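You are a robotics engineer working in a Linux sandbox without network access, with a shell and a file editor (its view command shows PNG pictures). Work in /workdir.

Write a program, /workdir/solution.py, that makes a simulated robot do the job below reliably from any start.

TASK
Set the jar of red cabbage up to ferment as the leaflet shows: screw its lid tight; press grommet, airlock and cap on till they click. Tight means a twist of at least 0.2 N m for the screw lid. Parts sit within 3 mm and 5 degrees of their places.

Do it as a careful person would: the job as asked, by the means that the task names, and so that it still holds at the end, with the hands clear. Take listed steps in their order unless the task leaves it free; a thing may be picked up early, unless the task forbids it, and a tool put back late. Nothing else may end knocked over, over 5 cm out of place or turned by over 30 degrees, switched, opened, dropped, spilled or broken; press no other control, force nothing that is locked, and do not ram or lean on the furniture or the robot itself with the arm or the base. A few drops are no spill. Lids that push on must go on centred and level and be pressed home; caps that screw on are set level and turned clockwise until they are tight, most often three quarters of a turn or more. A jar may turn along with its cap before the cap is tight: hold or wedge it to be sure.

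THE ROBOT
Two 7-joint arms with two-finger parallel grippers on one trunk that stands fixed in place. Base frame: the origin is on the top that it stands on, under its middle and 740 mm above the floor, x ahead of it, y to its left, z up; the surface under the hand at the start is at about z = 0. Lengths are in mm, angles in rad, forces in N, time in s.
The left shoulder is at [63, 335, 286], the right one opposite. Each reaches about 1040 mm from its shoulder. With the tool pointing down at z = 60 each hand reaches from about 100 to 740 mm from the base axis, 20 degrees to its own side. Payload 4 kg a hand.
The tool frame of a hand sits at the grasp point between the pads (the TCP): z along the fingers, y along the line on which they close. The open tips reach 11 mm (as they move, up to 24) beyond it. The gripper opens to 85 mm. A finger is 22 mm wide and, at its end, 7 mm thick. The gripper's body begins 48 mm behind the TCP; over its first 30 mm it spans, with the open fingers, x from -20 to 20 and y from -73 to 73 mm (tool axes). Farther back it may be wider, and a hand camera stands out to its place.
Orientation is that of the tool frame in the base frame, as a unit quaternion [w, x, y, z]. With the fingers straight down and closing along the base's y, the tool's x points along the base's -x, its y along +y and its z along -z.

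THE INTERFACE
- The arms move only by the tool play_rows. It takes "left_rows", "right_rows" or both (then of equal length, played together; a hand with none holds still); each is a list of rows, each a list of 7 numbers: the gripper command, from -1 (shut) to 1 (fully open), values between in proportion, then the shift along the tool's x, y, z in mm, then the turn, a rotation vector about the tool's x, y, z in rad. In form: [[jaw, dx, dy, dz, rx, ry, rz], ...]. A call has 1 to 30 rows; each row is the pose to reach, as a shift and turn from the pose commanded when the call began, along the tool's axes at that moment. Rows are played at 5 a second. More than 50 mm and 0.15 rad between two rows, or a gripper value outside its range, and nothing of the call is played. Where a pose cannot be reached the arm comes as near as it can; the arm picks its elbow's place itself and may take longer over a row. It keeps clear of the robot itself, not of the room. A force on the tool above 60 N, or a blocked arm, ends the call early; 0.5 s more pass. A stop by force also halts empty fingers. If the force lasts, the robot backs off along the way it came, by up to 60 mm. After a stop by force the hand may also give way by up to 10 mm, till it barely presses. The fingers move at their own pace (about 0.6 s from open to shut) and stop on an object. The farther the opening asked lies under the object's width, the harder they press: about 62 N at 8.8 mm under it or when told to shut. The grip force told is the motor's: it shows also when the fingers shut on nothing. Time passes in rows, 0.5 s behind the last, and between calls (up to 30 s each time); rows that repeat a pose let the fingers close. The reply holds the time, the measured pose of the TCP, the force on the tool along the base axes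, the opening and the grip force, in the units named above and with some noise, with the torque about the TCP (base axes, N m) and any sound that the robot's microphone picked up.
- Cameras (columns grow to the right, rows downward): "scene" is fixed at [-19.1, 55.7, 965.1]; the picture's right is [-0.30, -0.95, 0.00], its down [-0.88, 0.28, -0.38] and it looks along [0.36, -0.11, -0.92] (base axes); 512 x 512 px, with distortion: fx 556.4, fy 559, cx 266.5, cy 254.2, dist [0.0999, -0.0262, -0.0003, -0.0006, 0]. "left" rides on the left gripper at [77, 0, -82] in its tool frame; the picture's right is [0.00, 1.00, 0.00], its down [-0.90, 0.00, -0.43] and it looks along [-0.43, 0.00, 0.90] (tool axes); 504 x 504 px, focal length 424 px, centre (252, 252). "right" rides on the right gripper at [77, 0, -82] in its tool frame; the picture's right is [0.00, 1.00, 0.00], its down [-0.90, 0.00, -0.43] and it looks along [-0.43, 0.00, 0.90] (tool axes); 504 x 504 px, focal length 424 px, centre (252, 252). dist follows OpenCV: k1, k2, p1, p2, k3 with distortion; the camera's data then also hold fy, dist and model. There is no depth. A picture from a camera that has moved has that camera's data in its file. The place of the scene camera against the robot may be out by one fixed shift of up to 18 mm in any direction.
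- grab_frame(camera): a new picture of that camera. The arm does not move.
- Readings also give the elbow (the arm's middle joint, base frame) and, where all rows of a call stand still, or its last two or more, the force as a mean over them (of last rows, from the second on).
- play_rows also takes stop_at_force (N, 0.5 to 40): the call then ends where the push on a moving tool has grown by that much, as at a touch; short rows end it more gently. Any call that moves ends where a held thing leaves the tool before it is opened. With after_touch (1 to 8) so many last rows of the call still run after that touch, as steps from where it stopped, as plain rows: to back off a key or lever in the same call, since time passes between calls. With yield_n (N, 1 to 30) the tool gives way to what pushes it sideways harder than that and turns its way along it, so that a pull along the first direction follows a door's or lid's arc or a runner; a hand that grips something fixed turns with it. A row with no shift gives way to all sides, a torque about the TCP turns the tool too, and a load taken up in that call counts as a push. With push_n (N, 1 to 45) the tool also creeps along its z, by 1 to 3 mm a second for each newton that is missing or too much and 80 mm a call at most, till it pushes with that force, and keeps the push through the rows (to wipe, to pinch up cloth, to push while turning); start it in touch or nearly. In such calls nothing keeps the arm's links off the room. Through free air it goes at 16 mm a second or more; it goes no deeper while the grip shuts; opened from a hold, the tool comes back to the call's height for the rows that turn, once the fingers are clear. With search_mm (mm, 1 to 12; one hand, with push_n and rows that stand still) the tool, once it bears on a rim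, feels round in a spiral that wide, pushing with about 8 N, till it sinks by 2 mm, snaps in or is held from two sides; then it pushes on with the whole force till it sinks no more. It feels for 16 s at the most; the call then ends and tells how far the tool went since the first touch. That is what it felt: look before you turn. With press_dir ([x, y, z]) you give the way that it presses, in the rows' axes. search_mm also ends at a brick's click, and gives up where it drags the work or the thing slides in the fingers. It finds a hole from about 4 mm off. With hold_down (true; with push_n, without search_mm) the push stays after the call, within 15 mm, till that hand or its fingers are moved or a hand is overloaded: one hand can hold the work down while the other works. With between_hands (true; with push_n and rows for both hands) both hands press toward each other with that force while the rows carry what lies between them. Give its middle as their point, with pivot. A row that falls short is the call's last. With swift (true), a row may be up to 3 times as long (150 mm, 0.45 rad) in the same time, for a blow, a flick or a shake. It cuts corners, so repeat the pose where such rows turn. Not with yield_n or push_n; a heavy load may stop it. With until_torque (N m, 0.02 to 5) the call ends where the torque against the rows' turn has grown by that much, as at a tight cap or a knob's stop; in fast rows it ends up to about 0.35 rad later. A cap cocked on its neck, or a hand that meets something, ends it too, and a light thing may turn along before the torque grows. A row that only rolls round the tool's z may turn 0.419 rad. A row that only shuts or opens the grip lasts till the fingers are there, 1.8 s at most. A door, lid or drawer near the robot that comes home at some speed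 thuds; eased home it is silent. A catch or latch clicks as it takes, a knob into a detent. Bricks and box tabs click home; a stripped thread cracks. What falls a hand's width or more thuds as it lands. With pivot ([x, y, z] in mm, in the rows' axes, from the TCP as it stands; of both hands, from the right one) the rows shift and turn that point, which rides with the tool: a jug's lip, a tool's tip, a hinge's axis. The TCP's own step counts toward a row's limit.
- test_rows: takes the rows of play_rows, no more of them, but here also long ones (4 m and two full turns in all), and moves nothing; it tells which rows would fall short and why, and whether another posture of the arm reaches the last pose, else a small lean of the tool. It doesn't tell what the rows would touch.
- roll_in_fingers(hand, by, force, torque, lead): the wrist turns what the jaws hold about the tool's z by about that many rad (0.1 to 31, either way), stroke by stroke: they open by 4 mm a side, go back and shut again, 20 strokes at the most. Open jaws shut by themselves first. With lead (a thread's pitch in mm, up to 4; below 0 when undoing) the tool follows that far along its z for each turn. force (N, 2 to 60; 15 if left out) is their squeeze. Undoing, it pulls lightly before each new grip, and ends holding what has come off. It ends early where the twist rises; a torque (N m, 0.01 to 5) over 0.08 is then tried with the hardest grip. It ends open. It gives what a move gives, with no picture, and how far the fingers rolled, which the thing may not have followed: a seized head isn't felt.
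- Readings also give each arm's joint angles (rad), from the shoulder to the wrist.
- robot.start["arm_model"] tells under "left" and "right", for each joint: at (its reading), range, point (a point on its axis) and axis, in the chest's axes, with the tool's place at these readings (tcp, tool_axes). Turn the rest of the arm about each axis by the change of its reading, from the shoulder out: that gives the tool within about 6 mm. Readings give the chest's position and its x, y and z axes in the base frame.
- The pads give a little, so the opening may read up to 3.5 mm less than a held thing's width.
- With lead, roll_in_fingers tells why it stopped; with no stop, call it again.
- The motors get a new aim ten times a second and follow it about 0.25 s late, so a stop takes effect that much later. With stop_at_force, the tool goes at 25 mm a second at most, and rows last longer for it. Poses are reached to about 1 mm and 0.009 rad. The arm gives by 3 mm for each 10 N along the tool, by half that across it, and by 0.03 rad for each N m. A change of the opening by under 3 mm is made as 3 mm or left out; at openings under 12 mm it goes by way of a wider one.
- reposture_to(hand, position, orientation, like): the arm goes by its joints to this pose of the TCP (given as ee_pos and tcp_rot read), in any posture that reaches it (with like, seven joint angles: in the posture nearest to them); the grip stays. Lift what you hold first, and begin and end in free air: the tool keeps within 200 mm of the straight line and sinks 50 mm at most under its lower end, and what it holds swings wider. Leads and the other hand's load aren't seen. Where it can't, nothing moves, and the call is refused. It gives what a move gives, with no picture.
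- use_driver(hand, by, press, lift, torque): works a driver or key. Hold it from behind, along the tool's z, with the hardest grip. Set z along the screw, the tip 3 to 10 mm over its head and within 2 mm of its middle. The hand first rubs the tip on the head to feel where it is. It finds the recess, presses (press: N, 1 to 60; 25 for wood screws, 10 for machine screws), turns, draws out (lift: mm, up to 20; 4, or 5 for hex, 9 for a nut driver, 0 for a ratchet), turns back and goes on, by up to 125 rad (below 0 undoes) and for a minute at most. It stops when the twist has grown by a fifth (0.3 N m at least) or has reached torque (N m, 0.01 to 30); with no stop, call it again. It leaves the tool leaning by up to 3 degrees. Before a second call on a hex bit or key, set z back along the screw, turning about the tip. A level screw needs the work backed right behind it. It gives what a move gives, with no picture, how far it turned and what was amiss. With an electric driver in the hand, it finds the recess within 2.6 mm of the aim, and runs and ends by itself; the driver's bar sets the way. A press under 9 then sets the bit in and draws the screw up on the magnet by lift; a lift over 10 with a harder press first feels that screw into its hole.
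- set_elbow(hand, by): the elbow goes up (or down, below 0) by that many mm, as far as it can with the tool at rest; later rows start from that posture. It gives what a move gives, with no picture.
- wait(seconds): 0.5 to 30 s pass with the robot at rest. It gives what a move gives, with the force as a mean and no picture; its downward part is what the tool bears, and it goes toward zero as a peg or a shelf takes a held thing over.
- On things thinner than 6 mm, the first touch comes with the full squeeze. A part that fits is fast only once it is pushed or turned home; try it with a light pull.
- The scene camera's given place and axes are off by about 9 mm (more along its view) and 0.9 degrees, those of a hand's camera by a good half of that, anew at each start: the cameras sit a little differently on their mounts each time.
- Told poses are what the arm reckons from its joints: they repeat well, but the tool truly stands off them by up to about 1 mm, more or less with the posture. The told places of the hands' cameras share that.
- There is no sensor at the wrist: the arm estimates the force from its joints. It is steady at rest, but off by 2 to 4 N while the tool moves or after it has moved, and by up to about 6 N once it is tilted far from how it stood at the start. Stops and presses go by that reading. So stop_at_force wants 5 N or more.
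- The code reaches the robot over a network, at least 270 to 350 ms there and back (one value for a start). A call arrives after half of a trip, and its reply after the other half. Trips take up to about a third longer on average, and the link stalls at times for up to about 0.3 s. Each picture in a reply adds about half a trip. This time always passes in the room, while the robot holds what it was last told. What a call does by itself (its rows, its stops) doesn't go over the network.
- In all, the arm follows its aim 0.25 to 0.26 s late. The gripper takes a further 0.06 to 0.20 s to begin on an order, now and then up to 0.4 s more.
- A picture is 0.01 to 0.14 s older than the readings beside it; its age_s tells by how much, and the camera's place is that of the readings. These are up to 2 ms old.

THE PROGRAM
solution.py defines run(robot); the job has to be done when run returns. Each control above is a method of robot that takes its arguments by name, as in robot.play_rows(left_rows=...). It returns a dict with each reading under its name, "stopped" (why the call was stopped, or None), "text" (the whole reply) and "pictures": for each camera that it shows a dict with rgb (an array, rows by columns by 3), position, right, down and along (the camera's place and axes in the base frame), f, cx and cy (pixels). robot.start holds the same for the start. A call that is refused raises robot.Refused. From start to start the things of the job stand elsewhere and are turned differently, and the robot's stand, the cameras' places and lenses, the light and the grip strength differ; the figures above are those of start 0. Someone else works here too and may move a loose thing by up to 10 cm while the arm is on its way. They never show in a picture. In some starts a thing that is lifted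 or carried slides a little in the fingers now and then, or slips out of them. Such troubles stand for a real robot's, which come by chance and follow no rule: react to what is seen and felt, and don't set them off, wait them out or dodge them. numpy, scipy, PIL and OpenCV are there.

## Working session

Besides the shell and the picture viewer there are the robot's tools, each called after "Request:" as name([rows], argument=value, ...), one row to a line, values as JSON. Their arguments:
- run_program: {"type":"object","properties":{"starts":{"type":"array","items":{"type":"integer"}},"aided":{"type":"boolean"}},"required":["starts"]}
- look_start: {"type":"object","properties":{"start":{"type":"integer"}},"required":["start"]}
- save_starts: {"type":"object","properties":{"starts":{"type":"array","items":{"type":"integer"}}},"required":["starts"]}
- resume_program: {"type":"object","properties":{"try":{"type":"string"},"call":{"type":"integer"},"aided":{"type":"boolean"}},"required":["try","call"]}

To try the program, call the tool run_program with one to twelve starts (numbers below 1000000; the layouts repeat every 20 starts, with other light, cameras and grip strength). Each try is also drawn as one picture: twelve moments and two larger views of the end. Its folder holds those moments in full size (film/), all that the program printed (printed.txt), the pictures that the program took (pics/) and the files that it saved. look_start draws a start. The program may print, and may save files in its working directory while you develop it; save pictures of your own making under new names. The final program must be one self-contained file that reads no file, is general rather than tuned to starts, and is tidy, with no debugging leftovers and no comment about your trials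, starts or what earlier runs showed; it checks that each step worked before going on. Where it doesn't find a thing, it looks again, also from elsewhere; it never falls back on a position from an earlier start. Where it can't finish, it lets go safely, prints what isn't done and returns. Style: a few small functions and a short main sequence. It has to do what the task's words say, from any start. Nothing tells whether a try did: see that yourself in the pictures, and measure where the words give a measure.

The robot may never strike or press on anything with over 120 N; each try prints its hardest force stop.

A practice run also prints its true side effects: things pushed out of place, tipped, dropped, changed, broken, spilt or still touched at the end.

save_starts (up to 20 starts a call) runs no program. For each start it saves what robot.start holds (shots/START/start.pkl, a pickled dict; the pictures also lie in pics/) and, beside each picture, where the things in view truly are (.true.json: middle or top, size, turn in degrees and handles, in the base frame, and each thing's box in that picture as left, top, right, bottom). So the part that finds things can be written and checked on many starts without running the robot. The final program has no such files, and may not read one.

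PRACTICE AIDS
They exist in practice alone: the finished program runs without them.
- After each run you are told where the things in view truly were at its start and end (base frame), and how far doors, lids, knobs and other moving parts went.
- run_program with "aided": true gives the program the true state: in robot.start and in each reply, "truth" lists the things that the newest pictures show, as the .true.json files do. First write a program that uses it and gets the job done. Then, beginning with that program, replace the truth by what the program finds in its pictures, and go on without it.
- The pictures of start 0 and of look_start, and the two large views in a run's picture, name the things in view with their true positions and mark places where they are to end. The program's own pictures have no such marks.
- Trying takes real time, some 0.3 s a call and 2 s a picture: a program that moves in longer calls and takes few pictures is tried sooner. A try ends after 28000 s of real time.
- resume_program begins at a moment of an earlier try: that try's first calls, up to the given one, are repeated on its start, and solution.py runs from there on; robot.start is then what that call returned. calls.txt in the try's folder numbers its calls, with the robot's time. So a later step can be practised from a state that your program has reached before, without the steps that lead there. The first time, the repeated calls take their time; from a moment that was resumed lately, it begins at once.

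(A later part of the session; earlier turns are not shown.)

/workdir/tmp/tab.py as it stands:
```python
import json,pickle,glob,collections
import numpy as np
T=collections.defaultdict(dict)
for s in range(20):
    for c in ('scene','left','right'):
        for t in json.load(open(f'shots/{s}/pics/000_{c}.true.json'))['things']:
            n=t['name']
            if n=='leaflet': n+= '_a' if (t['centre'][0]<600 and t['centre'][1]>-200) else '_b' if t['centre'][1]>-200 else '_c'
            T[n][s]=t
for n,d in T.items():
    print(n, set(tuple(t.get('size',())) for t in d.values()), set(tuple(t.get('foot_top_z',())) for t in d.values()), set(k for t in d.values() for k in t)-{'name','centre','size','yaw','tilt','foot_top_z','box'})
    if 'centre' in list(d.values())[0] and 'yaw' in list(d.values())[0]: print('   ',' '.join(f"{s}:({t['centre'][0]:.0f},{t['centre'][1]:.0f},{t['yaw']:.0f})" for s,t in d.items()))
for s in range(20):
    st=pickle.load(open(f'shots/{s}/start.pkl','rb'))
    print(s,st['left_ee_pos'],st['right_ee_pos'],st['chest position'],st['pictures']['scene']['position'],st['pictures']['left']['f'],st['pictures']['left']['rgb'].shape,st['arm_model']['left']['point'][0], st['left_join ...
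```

View /workdir/tmp/m.png

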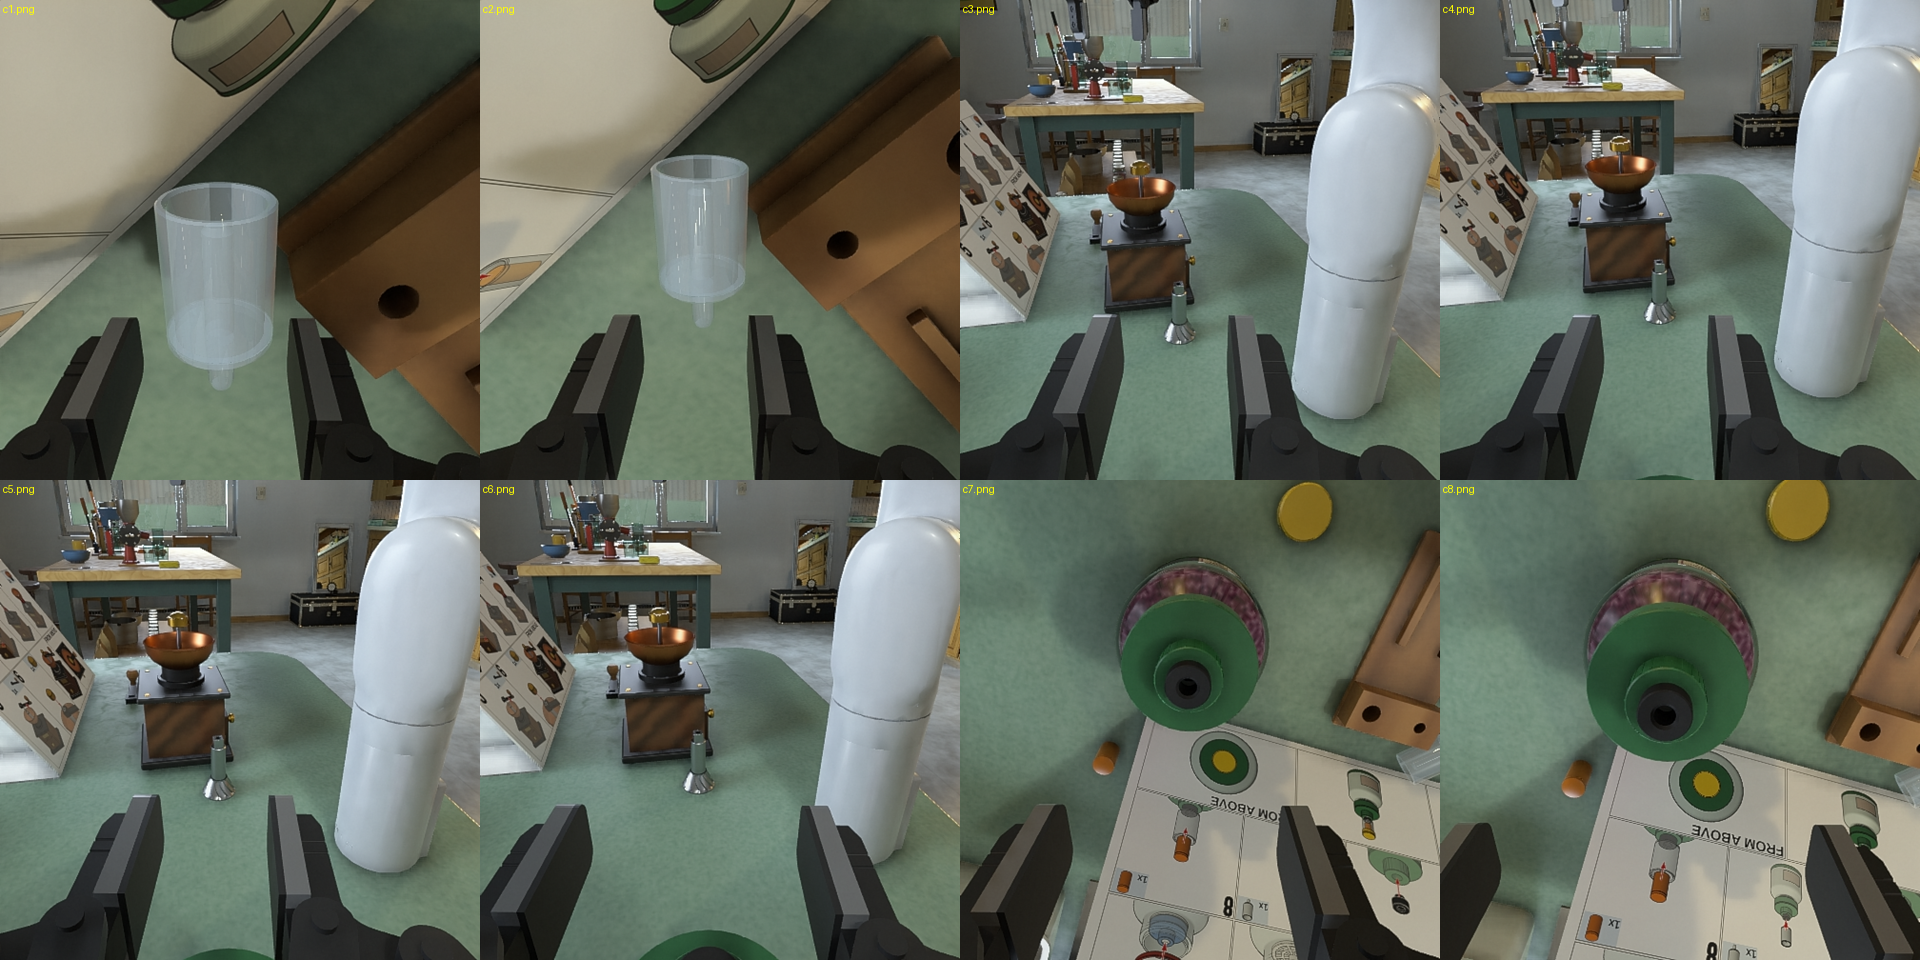

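```bash
cd /workdir && ls && cat dev/lib0.py
```

```text
dev
pics
runs
shots
solution.py
start0
tmp
import numpy as np, cv2, pickle, json
from scipy.spatial.transform import Rotation as Rot

def quat_R(q):
    return Rot.from_quat([q[1], q[2], q[3], q[0]]).as_matrix()
DOWN = np.diag([-1.0, 1.0, -1.0])
def Rz(a): return Rot.from_rotvec([0,0,a]).as_matrix()
def Ry(a): return Rot.from_rotvec([0,a,0]).as_matrix()
def Rx(a): return Rot.from_rotvec([a,0,0]).as_matrix()
def down(yaw=0.0, pitch=0.0):
    return Rz(yaw) @ Ry(-pitch) @ DOWN
CAM = np.array([77.,0,-82.]); CAMDIR=np.array([-0.431,0,0.9024])
def jaw(w): return float(np.clip(w/85*2-1,-1,1))

class Arm:
    def __init__(s, robot, side, sh):
        s.r=robot; s.side=side; s.sh=sh; s.jaw=1.0
    def g(s,k): return s.sh['last'][s.side+'_'+k]
    @property
    def p(s): return np.array(s.g('ee_pos'),float)
    @property
    def R(s): return quat_R(s.g('tcp_rot'))
    @property
    def F(s): return np.array(s.g('contact_force'),float)
    def upd(s,rep):
        s.sh['last']={**s.sh['last'],**rep}
        return rep
    def play(s, rows, **kw):
        return s.upd(s.r.play_rows(**{s.side+'_rows':[[float(x) for x in r] for r in rows]}, **kw))
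    def rows(s,p,R,step=45,rstep=0.14,n=None):
        d=s.R.T@(np.asarray(p,float)-s.p); rv=Rot.from_matrix(s.R.T@R).as_rotvec()
        n=n or max(1,int(np.ceil(max(np.linalg.norm(d)/step,np.linalg.norm(rv)/rstep))))
        return [[s.jaw,*(d*(i+1)/n),*(rv*(i+1)/n)] for i in range(n)]
    def move(s,p,R=None,step=45,rstep=0.14,hold=0,**kw):
        R=s.R if R is None else R
        while True:
            rows=s.rows(p,R,step,rstep)
            rows+= [rows[-1]]*hold
            rep=s.play(rows[:30],**kw)
            if len(rows)<=30 or rep['stopped']: break
        e=np.asarray(p)-s.p
        if not kw and (rep['stopped'] or np.linalg.norm(e)>3): print('move',s.side,np.round(p,1),'err',e.round(1),rep['stopped'])
        return rep
    def grip(s,w,n=4):
        s.jaw=jaw(w)
        return s.play([[s.jaw,0,0,0,0,0,0]]*n)
    def look(s,cam=None):
        return s.upd(s.r.grab_frame(camera=cam or s.side))
    def view(s,target,dist,R):
        c=np.asarray(target,float)-R@CAMDIR*dist
        return c-R@CAM
def things(rep):
    t=rep['truth']
    if isinstance(t,dict): t=t.get('things',t)
    return {x['name']:x for x in t}

UPPER, FORE, HANDLEN = 420.8, 314.4, 309.5
def posture(sign, p, R):
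    """Elbow-up joint angles (None if out of reach), elbow, wrist."""
    S=np.array([60.,330.*sign,285.8]); W=np.asarray(p,float)-HANDLEN*R[:,2]
    d=W-S; L=np.linalg.norm(d)
    c=(L*L-UPPER**2-FORE**2)/(2*UPPER*FORE)
    if abs(c)>1: return None
    q4=np.arccos(c); az=np.arctan2(d[1],d[0])
    q2=np.arctan2(np.hypot(d[0],d[1]),d[2])-np.arctan2(FORE*np.sin(q4),UPPER+FORE*c)
    a,b,g=Rot.from_matrix((Rz(az)@Ry(q2+q4)).T@R@Rz(np.pi)).as_euler('ZYZ')
    return np.array([-sign*az,q2,0,q4,sign*a,b,sign*g])
def R_quat(R):
    x,y,z,w=Rot.from_matrix(R).as_quat(); return [float(w),float(x),float(y),float(z)]
def swing(A,p,R):
    q=posture(1 if A.side=='left' else -1,p,R)
    t0=A.sh['last']['clock']
    try:
        rep=A.upd(A.r.reposture_to(hand=A.side,position=[float(x) for x in p],orientation=R_quat(R),like=[float(x) for x in q]))
    except A.r.Refused as e:
        print('REFUSED',A.side,np.round(p),q.round(2),e); return None
    print('swing',A.side,np.round(p),'like',q.round(2),'got',A.g('joint angles'),'err',(A.p-p).round(1),'dt %.1f'%(rep['clock']-t0),rep['stopped'])
    return rep
def outward(A,p,turn=0.0):
    """Tool down with the camera on the side away from the arm's base, turned by turn."""
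    az=np.arctan2(p[1]-(330 if A.side=='left' else -330),p[0]-60)
    return down(az+np.pi+turn)
def snap(A,name,cam=None):
    rep=A.look(cam); pic=dict(rep['pictures'][cam or A.side]); pic['truth']=rep.get('truth'); pic['p']=A.p; pic['R']=A.R; pic['w']=A.g('gripper_width')
    pickle.dump(pic,open(f'{name}.pkl','wb')); cv2.imwrite(f'{name}.png',pic['rgb'][:,:,::-1])
    return rep
def tipz(w): return 11+0.92*(np.sqrt(57.15**2-(37.6-(85-w)/2)**2)-43.04)
def say(A,tag,rep=None):
    l=A.sh['last']
    snd={k:v for k,v in (rep or {}).items() if k not in KNOWN and not k.startswith(('left','right','stopped'))}
    print(tag,'p',A.p,'F',A.F,'Tz',A.g('ft_torque')[2],'w',A.g('gripper_width'),'gf',A.g('grasp_force'),((rep or {}).get('stopped') or '')[:70],snd or '')
KNOWN={'stopped','text','clock','chest position','chest axes','truth','pictures'}
def tr(A,*names,cam=None):
    T=things(A.look(cam))
    for n in names:
        for k,t in T.items():
            if n in k: print('   true',k,t['centre'],'yaw',t['yaw'],'tilt',t['tilt'],t['foot_top_z'])
    return T
def fine(A,p,R=None):
    R=A.R if R is None else R
    A.move(p,R,hold=1)
    for _ in range(2):
        if np.linalg.norm(A.p-p)<0.4: break
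        A.move(p,R,hold=1)
def qswing(A,p,R):
    q=posture(1 if A.side=='left' else -1,p,R)
    return A.upd(A.r.reposture_to(hand=A.side,position=[float(x) for x in p],orientation=R_quat(R),like=[float(x) for x in q]))
def lower(A,dz,f=6,step=4):
    return A.move(A.p-[0,0,dz],A.R,step=step,stop_at_force=f)
PARK={'left':np.array([280,600,360.]),'right':np.array([280,-600,380.])}
def park(A):
    A.move([A.p[0],A.p[1],max(A.p[2],340)]); qswing(A,PARK[A.side],outward(A,PARK[A.side]))
def extra(rep): return [l for l in rep['text'].split('\n') if not l.startswith(('left','right','chest','clock'))]
def press(A,top=48,name=''):
    F0=A.F.copy()
    for i in range(16):
        F=A.F-F0
        d=np.array([0.25*F[0],0.25*F[1],-2.2]); d=A.R.T@d
        rep=A.play([[A.jaw,*(d*k),0,0,0] for k in (0.5,1,1)])
        print(name,A.p,(A.F-F0).round(1),rep.get('heard',''))
        if rep.get('heard') or A.F[2]-F0[2]>top: break
    A.play([[A.jaw,*(A.R.T@[0,0,a]),0,0,0] for a in (8,16,24,40,60)])
```

```bash
cd /workdir && cat dev/e9.py && python3 tmp/tab.py && ls runs
```

```text
def run(robot):
    sh={'last':dict(robot.start)}
    L=Arm(robot,'left',sh); R=Arm(robot,'right',sh)
    J=np.array([271,-97,70.]); a=np.radians(-42); d=np.array([np.cos(a),np.sin(a),0])
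    g=np.array([321,183,30.7])-3*d
    Rg=down(a+np.pi)
    L.move(L.p+[0,0,80]); qswing(L,[g[0],g[1],320],Rg); L.jaw=jaw(43)
    L.move(g+[0,0,60]); snap(L,'c0'); fine(L,g+[0,0,35]); rep=lower(L,35,6,4); say(L,'down',rep); snap(L,'c1')
    rep=L.grip(31); say(L,'grip',rep)
    L.move(g+[0,0,60]); snap(L,'c2'); tr(L,'cup')
    L.move([g[0]-30,g[1],300])
    Rp=down(-np.pi/2-0.2,np.pi/2)@Rz(np.pi); print(Rp.round(2))
    p=np.array([J[0],J[1],188.5])-12.7*Rp[:,2]
    qswing(L,p+[0,0,90],Rp); print(L.g('joint angles')); snap(L,'c3'); 
    fine(L,p+[0,0,28],Rp); snap(L,'c4'); tr(L,'cup')
    rep=lower(L,34,6,2); say(L,'down',rep); snap(L,'c5'); tr(L,'cup')
    L.grip(60); L.move(L.p-60*Rp[:,2]); snap(L,'c6'); tr(L,'cup'); L.move(L.p+[0,0,100])
    qswing(L,[J[0],J[1],310],down(0.3)); snap(L,'c7')
    L.grip(22); fine(L,np.array([J[0],J[1],229+24+6]))
    rep=lower(L,14,6,2); say(L,'down',rep); press(L); L.grip(85); snap(L,'c8'); tr(L,'cup','grom','jar')
jar of red cabbage {(116.0, 116.0, 140.0)} {(0.0, 140.0)} set()
    0:(268,-102,-90) 1:(280,-29,-88) 2:(325,14,-111) 3:(301,64,-95) 4:(297,-6,-87) 5:(269,-46,-83) 6:(284,-27,-68) 7:(332,-30,-96) 8:(321,-73,-92) 9:(306,48,-110) 10:(277,-50,-114) 11:(326,-54,-81) 12:(332,-77,-84) 13:(278,-98,-90) 14:(340,-56,-75) 15:(318,-42,-92) 16:(302,-60,-74) 17:(309,-63,-100) 18:(285,-114,-90) 19:(231,-90,-99)
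press grid {(58.0, 58.0, 31.0)} {(0.0, 31.0)} set()
    0:(478,-232,173) 1:(355,-247,-90) 2:(445,-201,171) 3:(403,-177,-14) 4:(333,-161,-104) 5:(280,-270,141) 6:(90,-75,-113) 7:(327,-224,162) 8:(373,-202,-74) 9:(387,-221,-110) 10:(379,-315,-102) 11:(462,-209,-41) 12:(114,-13,24) 13:(291,-205,-93) 14:(96,-217,29) 15:(363,-284,-21) 16:(155,-31,-132) 17:(376,-354,-65) 18:(319,-265,-62) 19:(308,-229,4)
stoneware weight {(56.0, 56.0, 25.0)} {(0.0, 25.0)} set()
    0:(384,-371,63) 1:(181,-161,-171) 2:(285,-226,79) 3:(305,-236,117) 4:(422,-168,27) 5:(95,-106,-92) 6:(473,-133,-168) 7:(454,-225,5) 8:(384,-309,98) 9:(458,-105,-165) 10:(441,-176,177) 11:(320,-312,-94) 12:(308,-264,-128) 13:(127,-58,61) 14:(428,-205,-98) 15:(176,-82,8) 16:(330,-241,-6) 17:(318,-266,-82) 18:(95,-184,174) 19:(400,-336,64)
sealing ring {(77.0, 77.0, 6.0)} {(16.0, 23.0)} set()
    0:(186,112,-90) 1:(260,100,-90) 2:(260,150,-90) 3:(256,210,-89) 4:(227,146,-76) 5:(141,109,-93) 6:(222,114,-85) 7:(191,99,-89) 8:(262,86,-89) 9:(179,219,-80) 10:(253,97,-92) 11:(229,86,-94) 12:(260,50,-90) 13:(238,49,-88) 14:(222,86,-91) 15:(197,103,-77) 16:(260,100,-90) 17:(242,122,-115) 18:(174,75,-111) 19:(183,47,-89)
float {(22.0, 22.0, 34.0)} {(0.0, 34.0)} set()
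    0:(430,-145,-90) 1:(182,239,13) 2:(166,223,-128) 3:(30,125,179) 4:(167,5,109) 5:(119,5,100) 6:(132,222,87) 7:(351,204,-148) 8:(308,173,-101) 9:(165,34,164) 10:(54,133,-127) 11:(174,-2,116) 12:(153,191,-82) 13:(216,220,-10) 14:(204,287,165) 15:(227,341,-160) 16:(164,260,156) 17:(162,248,-125) 18:(215,189,47)
screw lid {(86.0, 86.0, 44.0)} {(0.0, 44.0)} set()
    0:(301,-233,-8) 1:(226,-281,58) 2:(104,-133,-109) 3:(173,-60,178) 4:(125,-120,72) 5:(430,-237,81) 6:(211,-251,170) 7:(161,-118,-126) 8:(218,-301,-82) 9:(141,-84,-75) 10:(255,-264,-129) 11:(308,-203,-34) 12:(193,-205,80) 13:(329,-359,-29) 14:(117,-102,103) 15:(197,-258,76) 16:(232,-277,-178) 17:(152,-191,98) 18:(206,-262,-153) 19:(260,-343,76)
grommet {(26.0, 25.0, 18.0)} {(27.0, 45.0)} set()
    0:(296,86,-90) 1:(370,73,-90) 2:(370,123,-90) 3:(367,185,-89) 4:(340,147,-76) 5:(250,77,-93) 6:(334,97,-85) 7:(302,75,-89) 8:(372,61,-89) 9:(292,211,-80) 10:(362,66,-92) 11:(337,52,-94) 12:(370,23,-90) 13:(349,26,-88) 14:(331,57,-91) 15:(310,101,-77) 16:(370,73,-90) 17:(330,50,-115) 18:(267,11,-111) 19:(294,22,-89)
airlock cup {(36.0, 36.0, 71.0)} {(0.0, 36.0), (-3.0, 39.0), (-1.0, 37.0)} set()
    0:(321,183,48) 1:(247,191,142) 2:(249,238,-10) 3:(272,357,-53) 4:(183,288,88) 5:(335,265,159) 6:(319,245,-50) 7:(174,239,97) 8:(171,66,84) 9:(195,357,-113) 10:(102,121,23) 11:(278,252,2) 12:(165,123,10) 13:(369,127,158) 14:(379,196,45) 15:(266,305,-82) 16:(349,287,77) 17:(174,-38,-147) 18:(247,183,-73) 19:(208,-212,-115)
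airlock cap {(43.0, 43.0, 15.0)} {(0.0, 15.0)} set()
    0:(156,-37,179) 1:(134,-26,-89) 2:(200,-19,-127) 3:(192,56,24) 4:(331,289,153) 5:(148,207,-48) 6:(290,326,-120) 7:(273,218,98) 8:(255,205,87) 9:(319,374,43) 10:(295,275,13) 11:(154,222,166) 12:(272,148,-20) 13:(280,273,170) 14:(112,138,95) 15:(314,226,-90) 16:(315,193,69) 17:(321,258,-10) 18:(329,118,-32) 19:(77,200,112)
leaflet_a {(420.0, 193.0, 265.0)} {(0.0, 265.0)} set()
    0:(454,94,-90) 1:(529,80,-90) 2:(521,122,-92) 3:(518,166,-88) 4:(518,123,-90) 5:(523,61,-91) 6:(529,130,-90) 7:(529,80,-90) 8:(529,30,-90) 9:(529,180,-90) 10:(529,80,-90) 11:(520,78,-89) 12:(521,42,-92) 13:(507,38,-88) 14:(529,80,-90) 15:(529,80,-90) 16:(519,57,-88) 17:(525,68,-89) 18:(479,30,-90) 19:(467,4,-88)
new burr {(44.0, 44.0, 82.0)} {(0.0, 82.0)} set()
    0:(220,-460,-90) 2:(220,-360,-90) 8:(220,-460,-90) 11:(220,-410,-90) 12:(220,-460,-90)
coffee mill {(136.0, 136.0, 206.0)} {(0.0, 206.0)} set()
    0:(255,-590,-90)
leaflet_b {(420.0, 193.0, 265.0)} {(0.0, 265.0)} set()
    0:(721,80,90) 1:(721,130,90) 2:(721,180,90) 3:(721,230,90) 4:(721,180,90) 5:(721,130,90) 6:(721,180,90) 7:(721,130,90) 8:(721,80,90) 9:(721,230,90) 10:(721,130,90) 11:(721,130,90) 12:(721,80,90) 13:(721,80,90) 14:(721,130,90) 16:(721,130,90) 18:(671,80,90) 19:(671,80,90)
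drying rest {(90.0, 190.0, 34.0)} {(0.0, 34.0)} set()
    0:(231,113,-90) 1:(305,100,-90) 2:(305,150,-90) 3:(301,211,-89) 4:(271,157,-76) 5:(186,107,-93) 6:(267,118,-85) 7:(236,100,-89) 8:(307,87,-89) 9:(223,227,-80) 10:(298,95,-92) 11:(274,83,-94) 12:(305,50,-90) 13:(283,51,-88) 14:(267,85,-91) 15:(241,113,-77) 16:(305,100,-90) 17:(283,102,-115) 18:(216,59,-111) 19:(228,48,-89)
knurled nut {(28.0, 28.0, 18.0)} {(196.0, 214.0)} set()
    3:(255,-440,-90) 18:(205,-590,-90)
orange t-shirt {()} {()} {'corners', 'top_z', 'neck', 'lies_open', 'own_corners'}
enamel basin {(310.0, 240.0, 80.0)} {(0.0, 80.0)} set()
    4:(760,-210,90) 8:(760,-310,90) 11:(760,-260,90) 18:(710,-310,90) 19:(710,-310,90)
copper hopper {(101.0, 98.0, 62.0)} {(113.0, 176.0)} set()
    18:(205,-590,-90)
0 [459.8, 4.6, 393.3] [388.8, -379.3, 338.8] [0.1, -0.1, 285.9] [-19.1  55.7 965.1] 424.0 (504, 504, 3) [60.0, 330.0, -128.3] [0.492, 0.541, -0.41, 0.892, 0.209, 1.744, 2.328] [1.859, -0.667, 1.237, 1.726, 0.627, 1.649, 2.498]
1 [407.4, 213.1, 296.4] [428.5, -167.0, 372.4] [-0.1, -0.0, 285.9] [   2.9 -129.1 1004.7] 424.0 (504, 504, 3) [60.0, 330.0, -128.3] [-0.147, 0.201, -0.565, 1.705, 0.113, 1.267, 2.697] [-0.049, 0.269, -0.628, 1.389, 0.157, 1.536, 2.569]
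2 [400.9, 225.4, 289.0] [438.6, -138.5, 345.6] [-0.0, -0.1, 285.8] [-76.5 -35.9 986.2] 424.0 (504, 504, 3) [60.0, 330.0, -128.3] [-0.283, 0.201, -0.693, 1.747, 0.134, 1.243, 2.698] [-0.024, 0.347, -0.712, 1.4, 0.225, 1.477, 2.463]
3 [448.6, 306.6, 321.5] [369.9, -67.2, 388.0] [-0.0, 0.0, 285.7] [-630.5 -898.4 1288.7] 424.0 (504, 504, 3) [60.0, 330.0, -128.3] [-0.597, 0.302, -0.878, 1.571, 0.239, 1.379, 2.838] [0.67, 0.222, -0.04, 1.346, 0.009, 1.574, 2.433]
4 [486.2, 242.3, 327.7] [446.2, -108.4, 323.8] [-0.1, -0.1, 285.9] [ -32.6 -137.3  977.3] 424.0 (504, 504, 3) [60.0, 330.0, -128.3] [-0.326, 0.403, -0.798, 1.41, 0.288, 1.445, 2.676] [0.185, 0.372, -0.494, 1.391, 0.173, 1.424, 2.464]
5 [404.7, 218.5, 344.4] [365.3, -89.5, 332.5] [0.0, 0.0, 285.7] [  -7.5  179.6 1038.3] 424.0 (504, 504, 3) [60.0, 330.0, -128.3] [-0.616, 0.321, -1.241, 1.58, 0.305, 1.459, 2.499] [0.408, 0.208, -0.321, 1.553, 0.066, 1.391, 2.407]
6 [473.4, 434.3, 313.0] [458.2, -41.0, 366.8] [-0.1, 0.1, 285.8] [  -7.4  154.3 1071. ] 424.0 (504, 504, 3) [60.0, 330.0, -128.3] [0.169, 0.307, 0.579, 1.513, -0.171, 1.374, -2.719] [0.503, 0.447, -0.216, 1.101, 0.093, 1.602, 2.445]
7 [405.9, 216.3, 295.3] [368.8, -77.0, 361.1] [0.2, 0.0, 285.8] [-37.8 372.2 855.4] 424.0 (504, 504, 3) [60.0, 330.0, -128.3] [-0.646, 0.522, -1.463, 1.7, 0.527, 1.405, 2.244] [0.464, 0.22, -0.283, 1.445, 0.063, 1.485, 2.395]
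8 [406.8, 214.0, 335.5] [476.6, -261.4, 312.5] [-0.1, 0.2, 285.9] [ 47.7  38.2 951.8] 424.0 (504, 504, 3) [60.0, 330.0, -128.3] [-0.651, 0.485, -1.484, 1.593, 0.483, 1.51, 2.29] [-0.609, 0.581, -1.311, 1.487, 0.562, 1.499, 2.443]
9 [422.8, 341.8, 319.4] [376.1, -12.9, 353.6] [0.1, -0.1, 285.9] [ -77.2  126.5 1010. ] 424.0 (504, 504, 3) [60.0, 330.0, -128.3] [2.026, -0.579, 1.466, 1.7, 0.578, 1.518, 2.527] [0.777, 0.323, -0.012, 1.316, 0.003, 1.501, 2.354]
10 [396.5, 231.1, 319.5] [357.2, -118.1, 391.4] [0.1, -0.2, 285.9] [ -21.3  -46.4 1071.3] 424.0 (504, 504, 3) [60.0, 330.0, -128.3] [-0.056, 0.127, -0.384, 1.693, 0.049, 1.332, 2.805] [0.22, 0.147, -0.473, 1.447, 0.066, 1.564, 2.454]
11 [436.1, 145.7, 309.6] [423.9, -179.2, 291.2] [0.3, 0.2, 285.9] [1.15e+01 6.00e-01 9.99e+02] 424.0 (504, 504, 3) [60.0, 330.0, -128.3] [0.051, 0.323, -0.555, 1.515, 0.171, 1.353, 2.52] [-0.251, 0.337, -0.867, 1.632, 0.265, 1.295, 2.478]
12 [442.4, 126.1, 293.3] [399.7, -227.8, 362.5] [0.1, 0.1, 285.7] [-202.6 -381.2  839.3] 424.0 (504, 504, 3) [60.0, 330.0, -128.3] [0.093, 0.368, -0.565, 1.511, 0.201, 1.318, 2.457] [-0.702, 0.321, -1.332, 1.548, 0.312, 1.517, 2.506]
13 [453.4, 299.1, 382.7] [451.0, -89.3, 312.4] [0.1, 0.1, 285.8] [ -97.7   25.  1074.9] 424.0 (504, 504, 3) [60.0, 330.0, -128.3] [-0.731, 0.424, -1.264, 1.374, 0.405, 1.628, 2.662] [0.278, 0.396, -0.412, 1.379, 0.157, 1.396, 2.454]
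14 [469.2, 275.0, 328.5] [440.5, -131.9, 330.4] [0.0, -0.1, 286.0] [  37.   -67.8 1002.9] 424.0 (504, 504, 3) [60.0, 330.0, -128.3] [-0.56, 0.415, -1.037, 1.477, 0.358, 1.454, 2.662] [-0.009, 0.367, -0.712, 1.426, 0.237, 1.438, 2.44]
15 [472.2, 444.7, 327.3] [368.6, -74.6, 389.4] [0.1, -0.1, 285.8] [ -11.3    4.2 1084.4] 424.0 (504, 504, 3) [60.0, 330.0, -128.3] [0.504, 0.445, 1.206, 1.484, -0.415, 1.496, -2.442] [0.625, 0.209, -0.08, 1.358, 0.016, 1.574, 2.435]
16 [457.9, 292.1, 326.6] [423.2, -180.1, 377.3] [-0.0, -0.1, 285.8] [ -75.3 -166.7  980.7] 424.0 (504, 504, 3) [60.0, 330.0, -128.3] [-0.672, 0.412, -1.124, 1.52, 0.37, 1.443, 2.677] [-0.222, 0.276, -0.829, 1.403, 0.202, 1.548, 2.548]
17 [335.3, 171.5, 384.5] [366.6, -83.6, 356.7] [-0.1, -0.1, 285.9] [ -77.5  -75.6 1040.9] 424.0 (504, 504, 3) [60.0, 330.0, -128.3] [0.461, 0.009, -0.059, 1.602, 0.002, 1.531, 2.621] [0.41, 0.213, -0.335, 1.471, 0.07, 1.47, 2.396]
18 [497.7, 219.4, 312.9] [468.1, -275.2, 322.9] [-0.1, 0.2, 285.6] [-107.9  363.4  900.5] 424.0 (504, 504, 3) [60.0, 330.0, -128.3] [-0.421, 0.597, -1.187, 1.389, 0.55, 1.513, 2.41] [-0.618, 0.466, -1.161, 1.494, 0.428, 1.461, 2.594]
19 [415.8, 196.7, 369.0] [491.7, -232.3, 298.2] [0.0, -0.2, 286.0] [-269.6  490.2  691. ] 424.0 (504, 504, 3) [60.0, 330.0, -128.3] [-0.545, 0.45, -1.4, 1.459, 0.443, 1.597, 2.318] [-0.456, 0.562, -1.136, 1.459, 0.511, 1.442, 2.456]
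002_start2
003_start2
004_start2
005_start0
005_start19
005_start9
006_start0
007_start0
008_start0
009_start0
010_start0
011_start0
012_start0
013_start0
014_start0
015_start0
016_start0
```

```bash
cd /workdir && python3 dev/mont.py tmp/m.png 4 400 0 runs/004_start2/{grid,weight,jar,lid,ring,grom,cup,float}_top.png runs/004_start2/{grid,weight,jar,lid,ring,grom,cup,float}_side.png; ls runs/004_start2 runs/005_start0 runs/016_start0; cat dev/mont.py
```

```text
runs/004_start2:
calls.txt
cup_side.pkl
cup_side.png
cup_top.pkl
cup_top.png
film
film.png
float_side.pkl
float_side.png
float_top.pkl
float_top.png
grid_side.pkl
grid_side.png
grid_top.pkl
grid_top.png
grom_side.pkl
grom_side.png
grom_top.pkl
grom_top.png
jar_side.pkl
jar_side.png
jar_top.pkl
jar_top.png
lid_side.pkl
lid_side.png
lid_top.pkl
lid_top.png
pics
printed.txt
ring_side.pkl
ring_side.png
ring_top.pkl
ring_top.png
solution.py
weight_side.pkl
weight_side.png
weight_top.pkl
weight_top.png

runs/005_start0:
calls.txt
film
film.png
left_0.pkl
left_0.png
left_1.pkl
left_1.png
left_2.pkl
left_2.png
left_3.pkl
left_3.png
left_4.pkl
left_4.png
left_5.pkl
left_5.png
left_6.pkl
left_6.png
left_7.pkl
left_7.png
left_8.pkl
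left_8.png
left_cal.pkl
pics
printed.txt
right_0.pkl
right_0.png
right_1.pkl
right_1.png
right_2.pkl
right_2.png
right_3.pkl
right_3.png
right_4.pkl
right_4.png
right_5.pkl
right_5.png
right_6.pkl
right_6.png
right_7.pkl
right_7.png
right_8.pkl
right_8.png
right_cal.pkl
scene.pkl
scene.png
solution.py

runs/016_start0:
c0.pkl
c0.png
c1.pkl
c1.png
c2.pkl
c2.png
c3.pkl
c3.png
c4.pkl
c4.png
c5.pkl
c5.png
c6.pkl
c6.png
c7.pkl
c7.png
c8.pkl
c8.png
calls.txt
film
film.png
pics
printed.txt
solution.py
import sys,glob
from PIL import Image, ImageDraw
# usage: mont.py out cols size rot files...
out,cols,size,rot=sys.argv[1],int(sys.argv[2]),int(sys.argv[3]),int(sys.argv[4])
fs=sys.argv[5:]
rows=(len(fs)+cols-1)//cols
M=Image.new('RGB',(cols*size,rows*size))
for i,f in enumerate(fs):
    im=Image.open(f).convert('RGB').rotate(rot).resize((size,size),Image.LANCZOS)
    ImageDraw.Draw(im).text((3,3),f.split('/')[-1],fill=(255,255,0))
    M.paste(im,((i%cols)*size,(i//cols)*size))
M.save(out)
```

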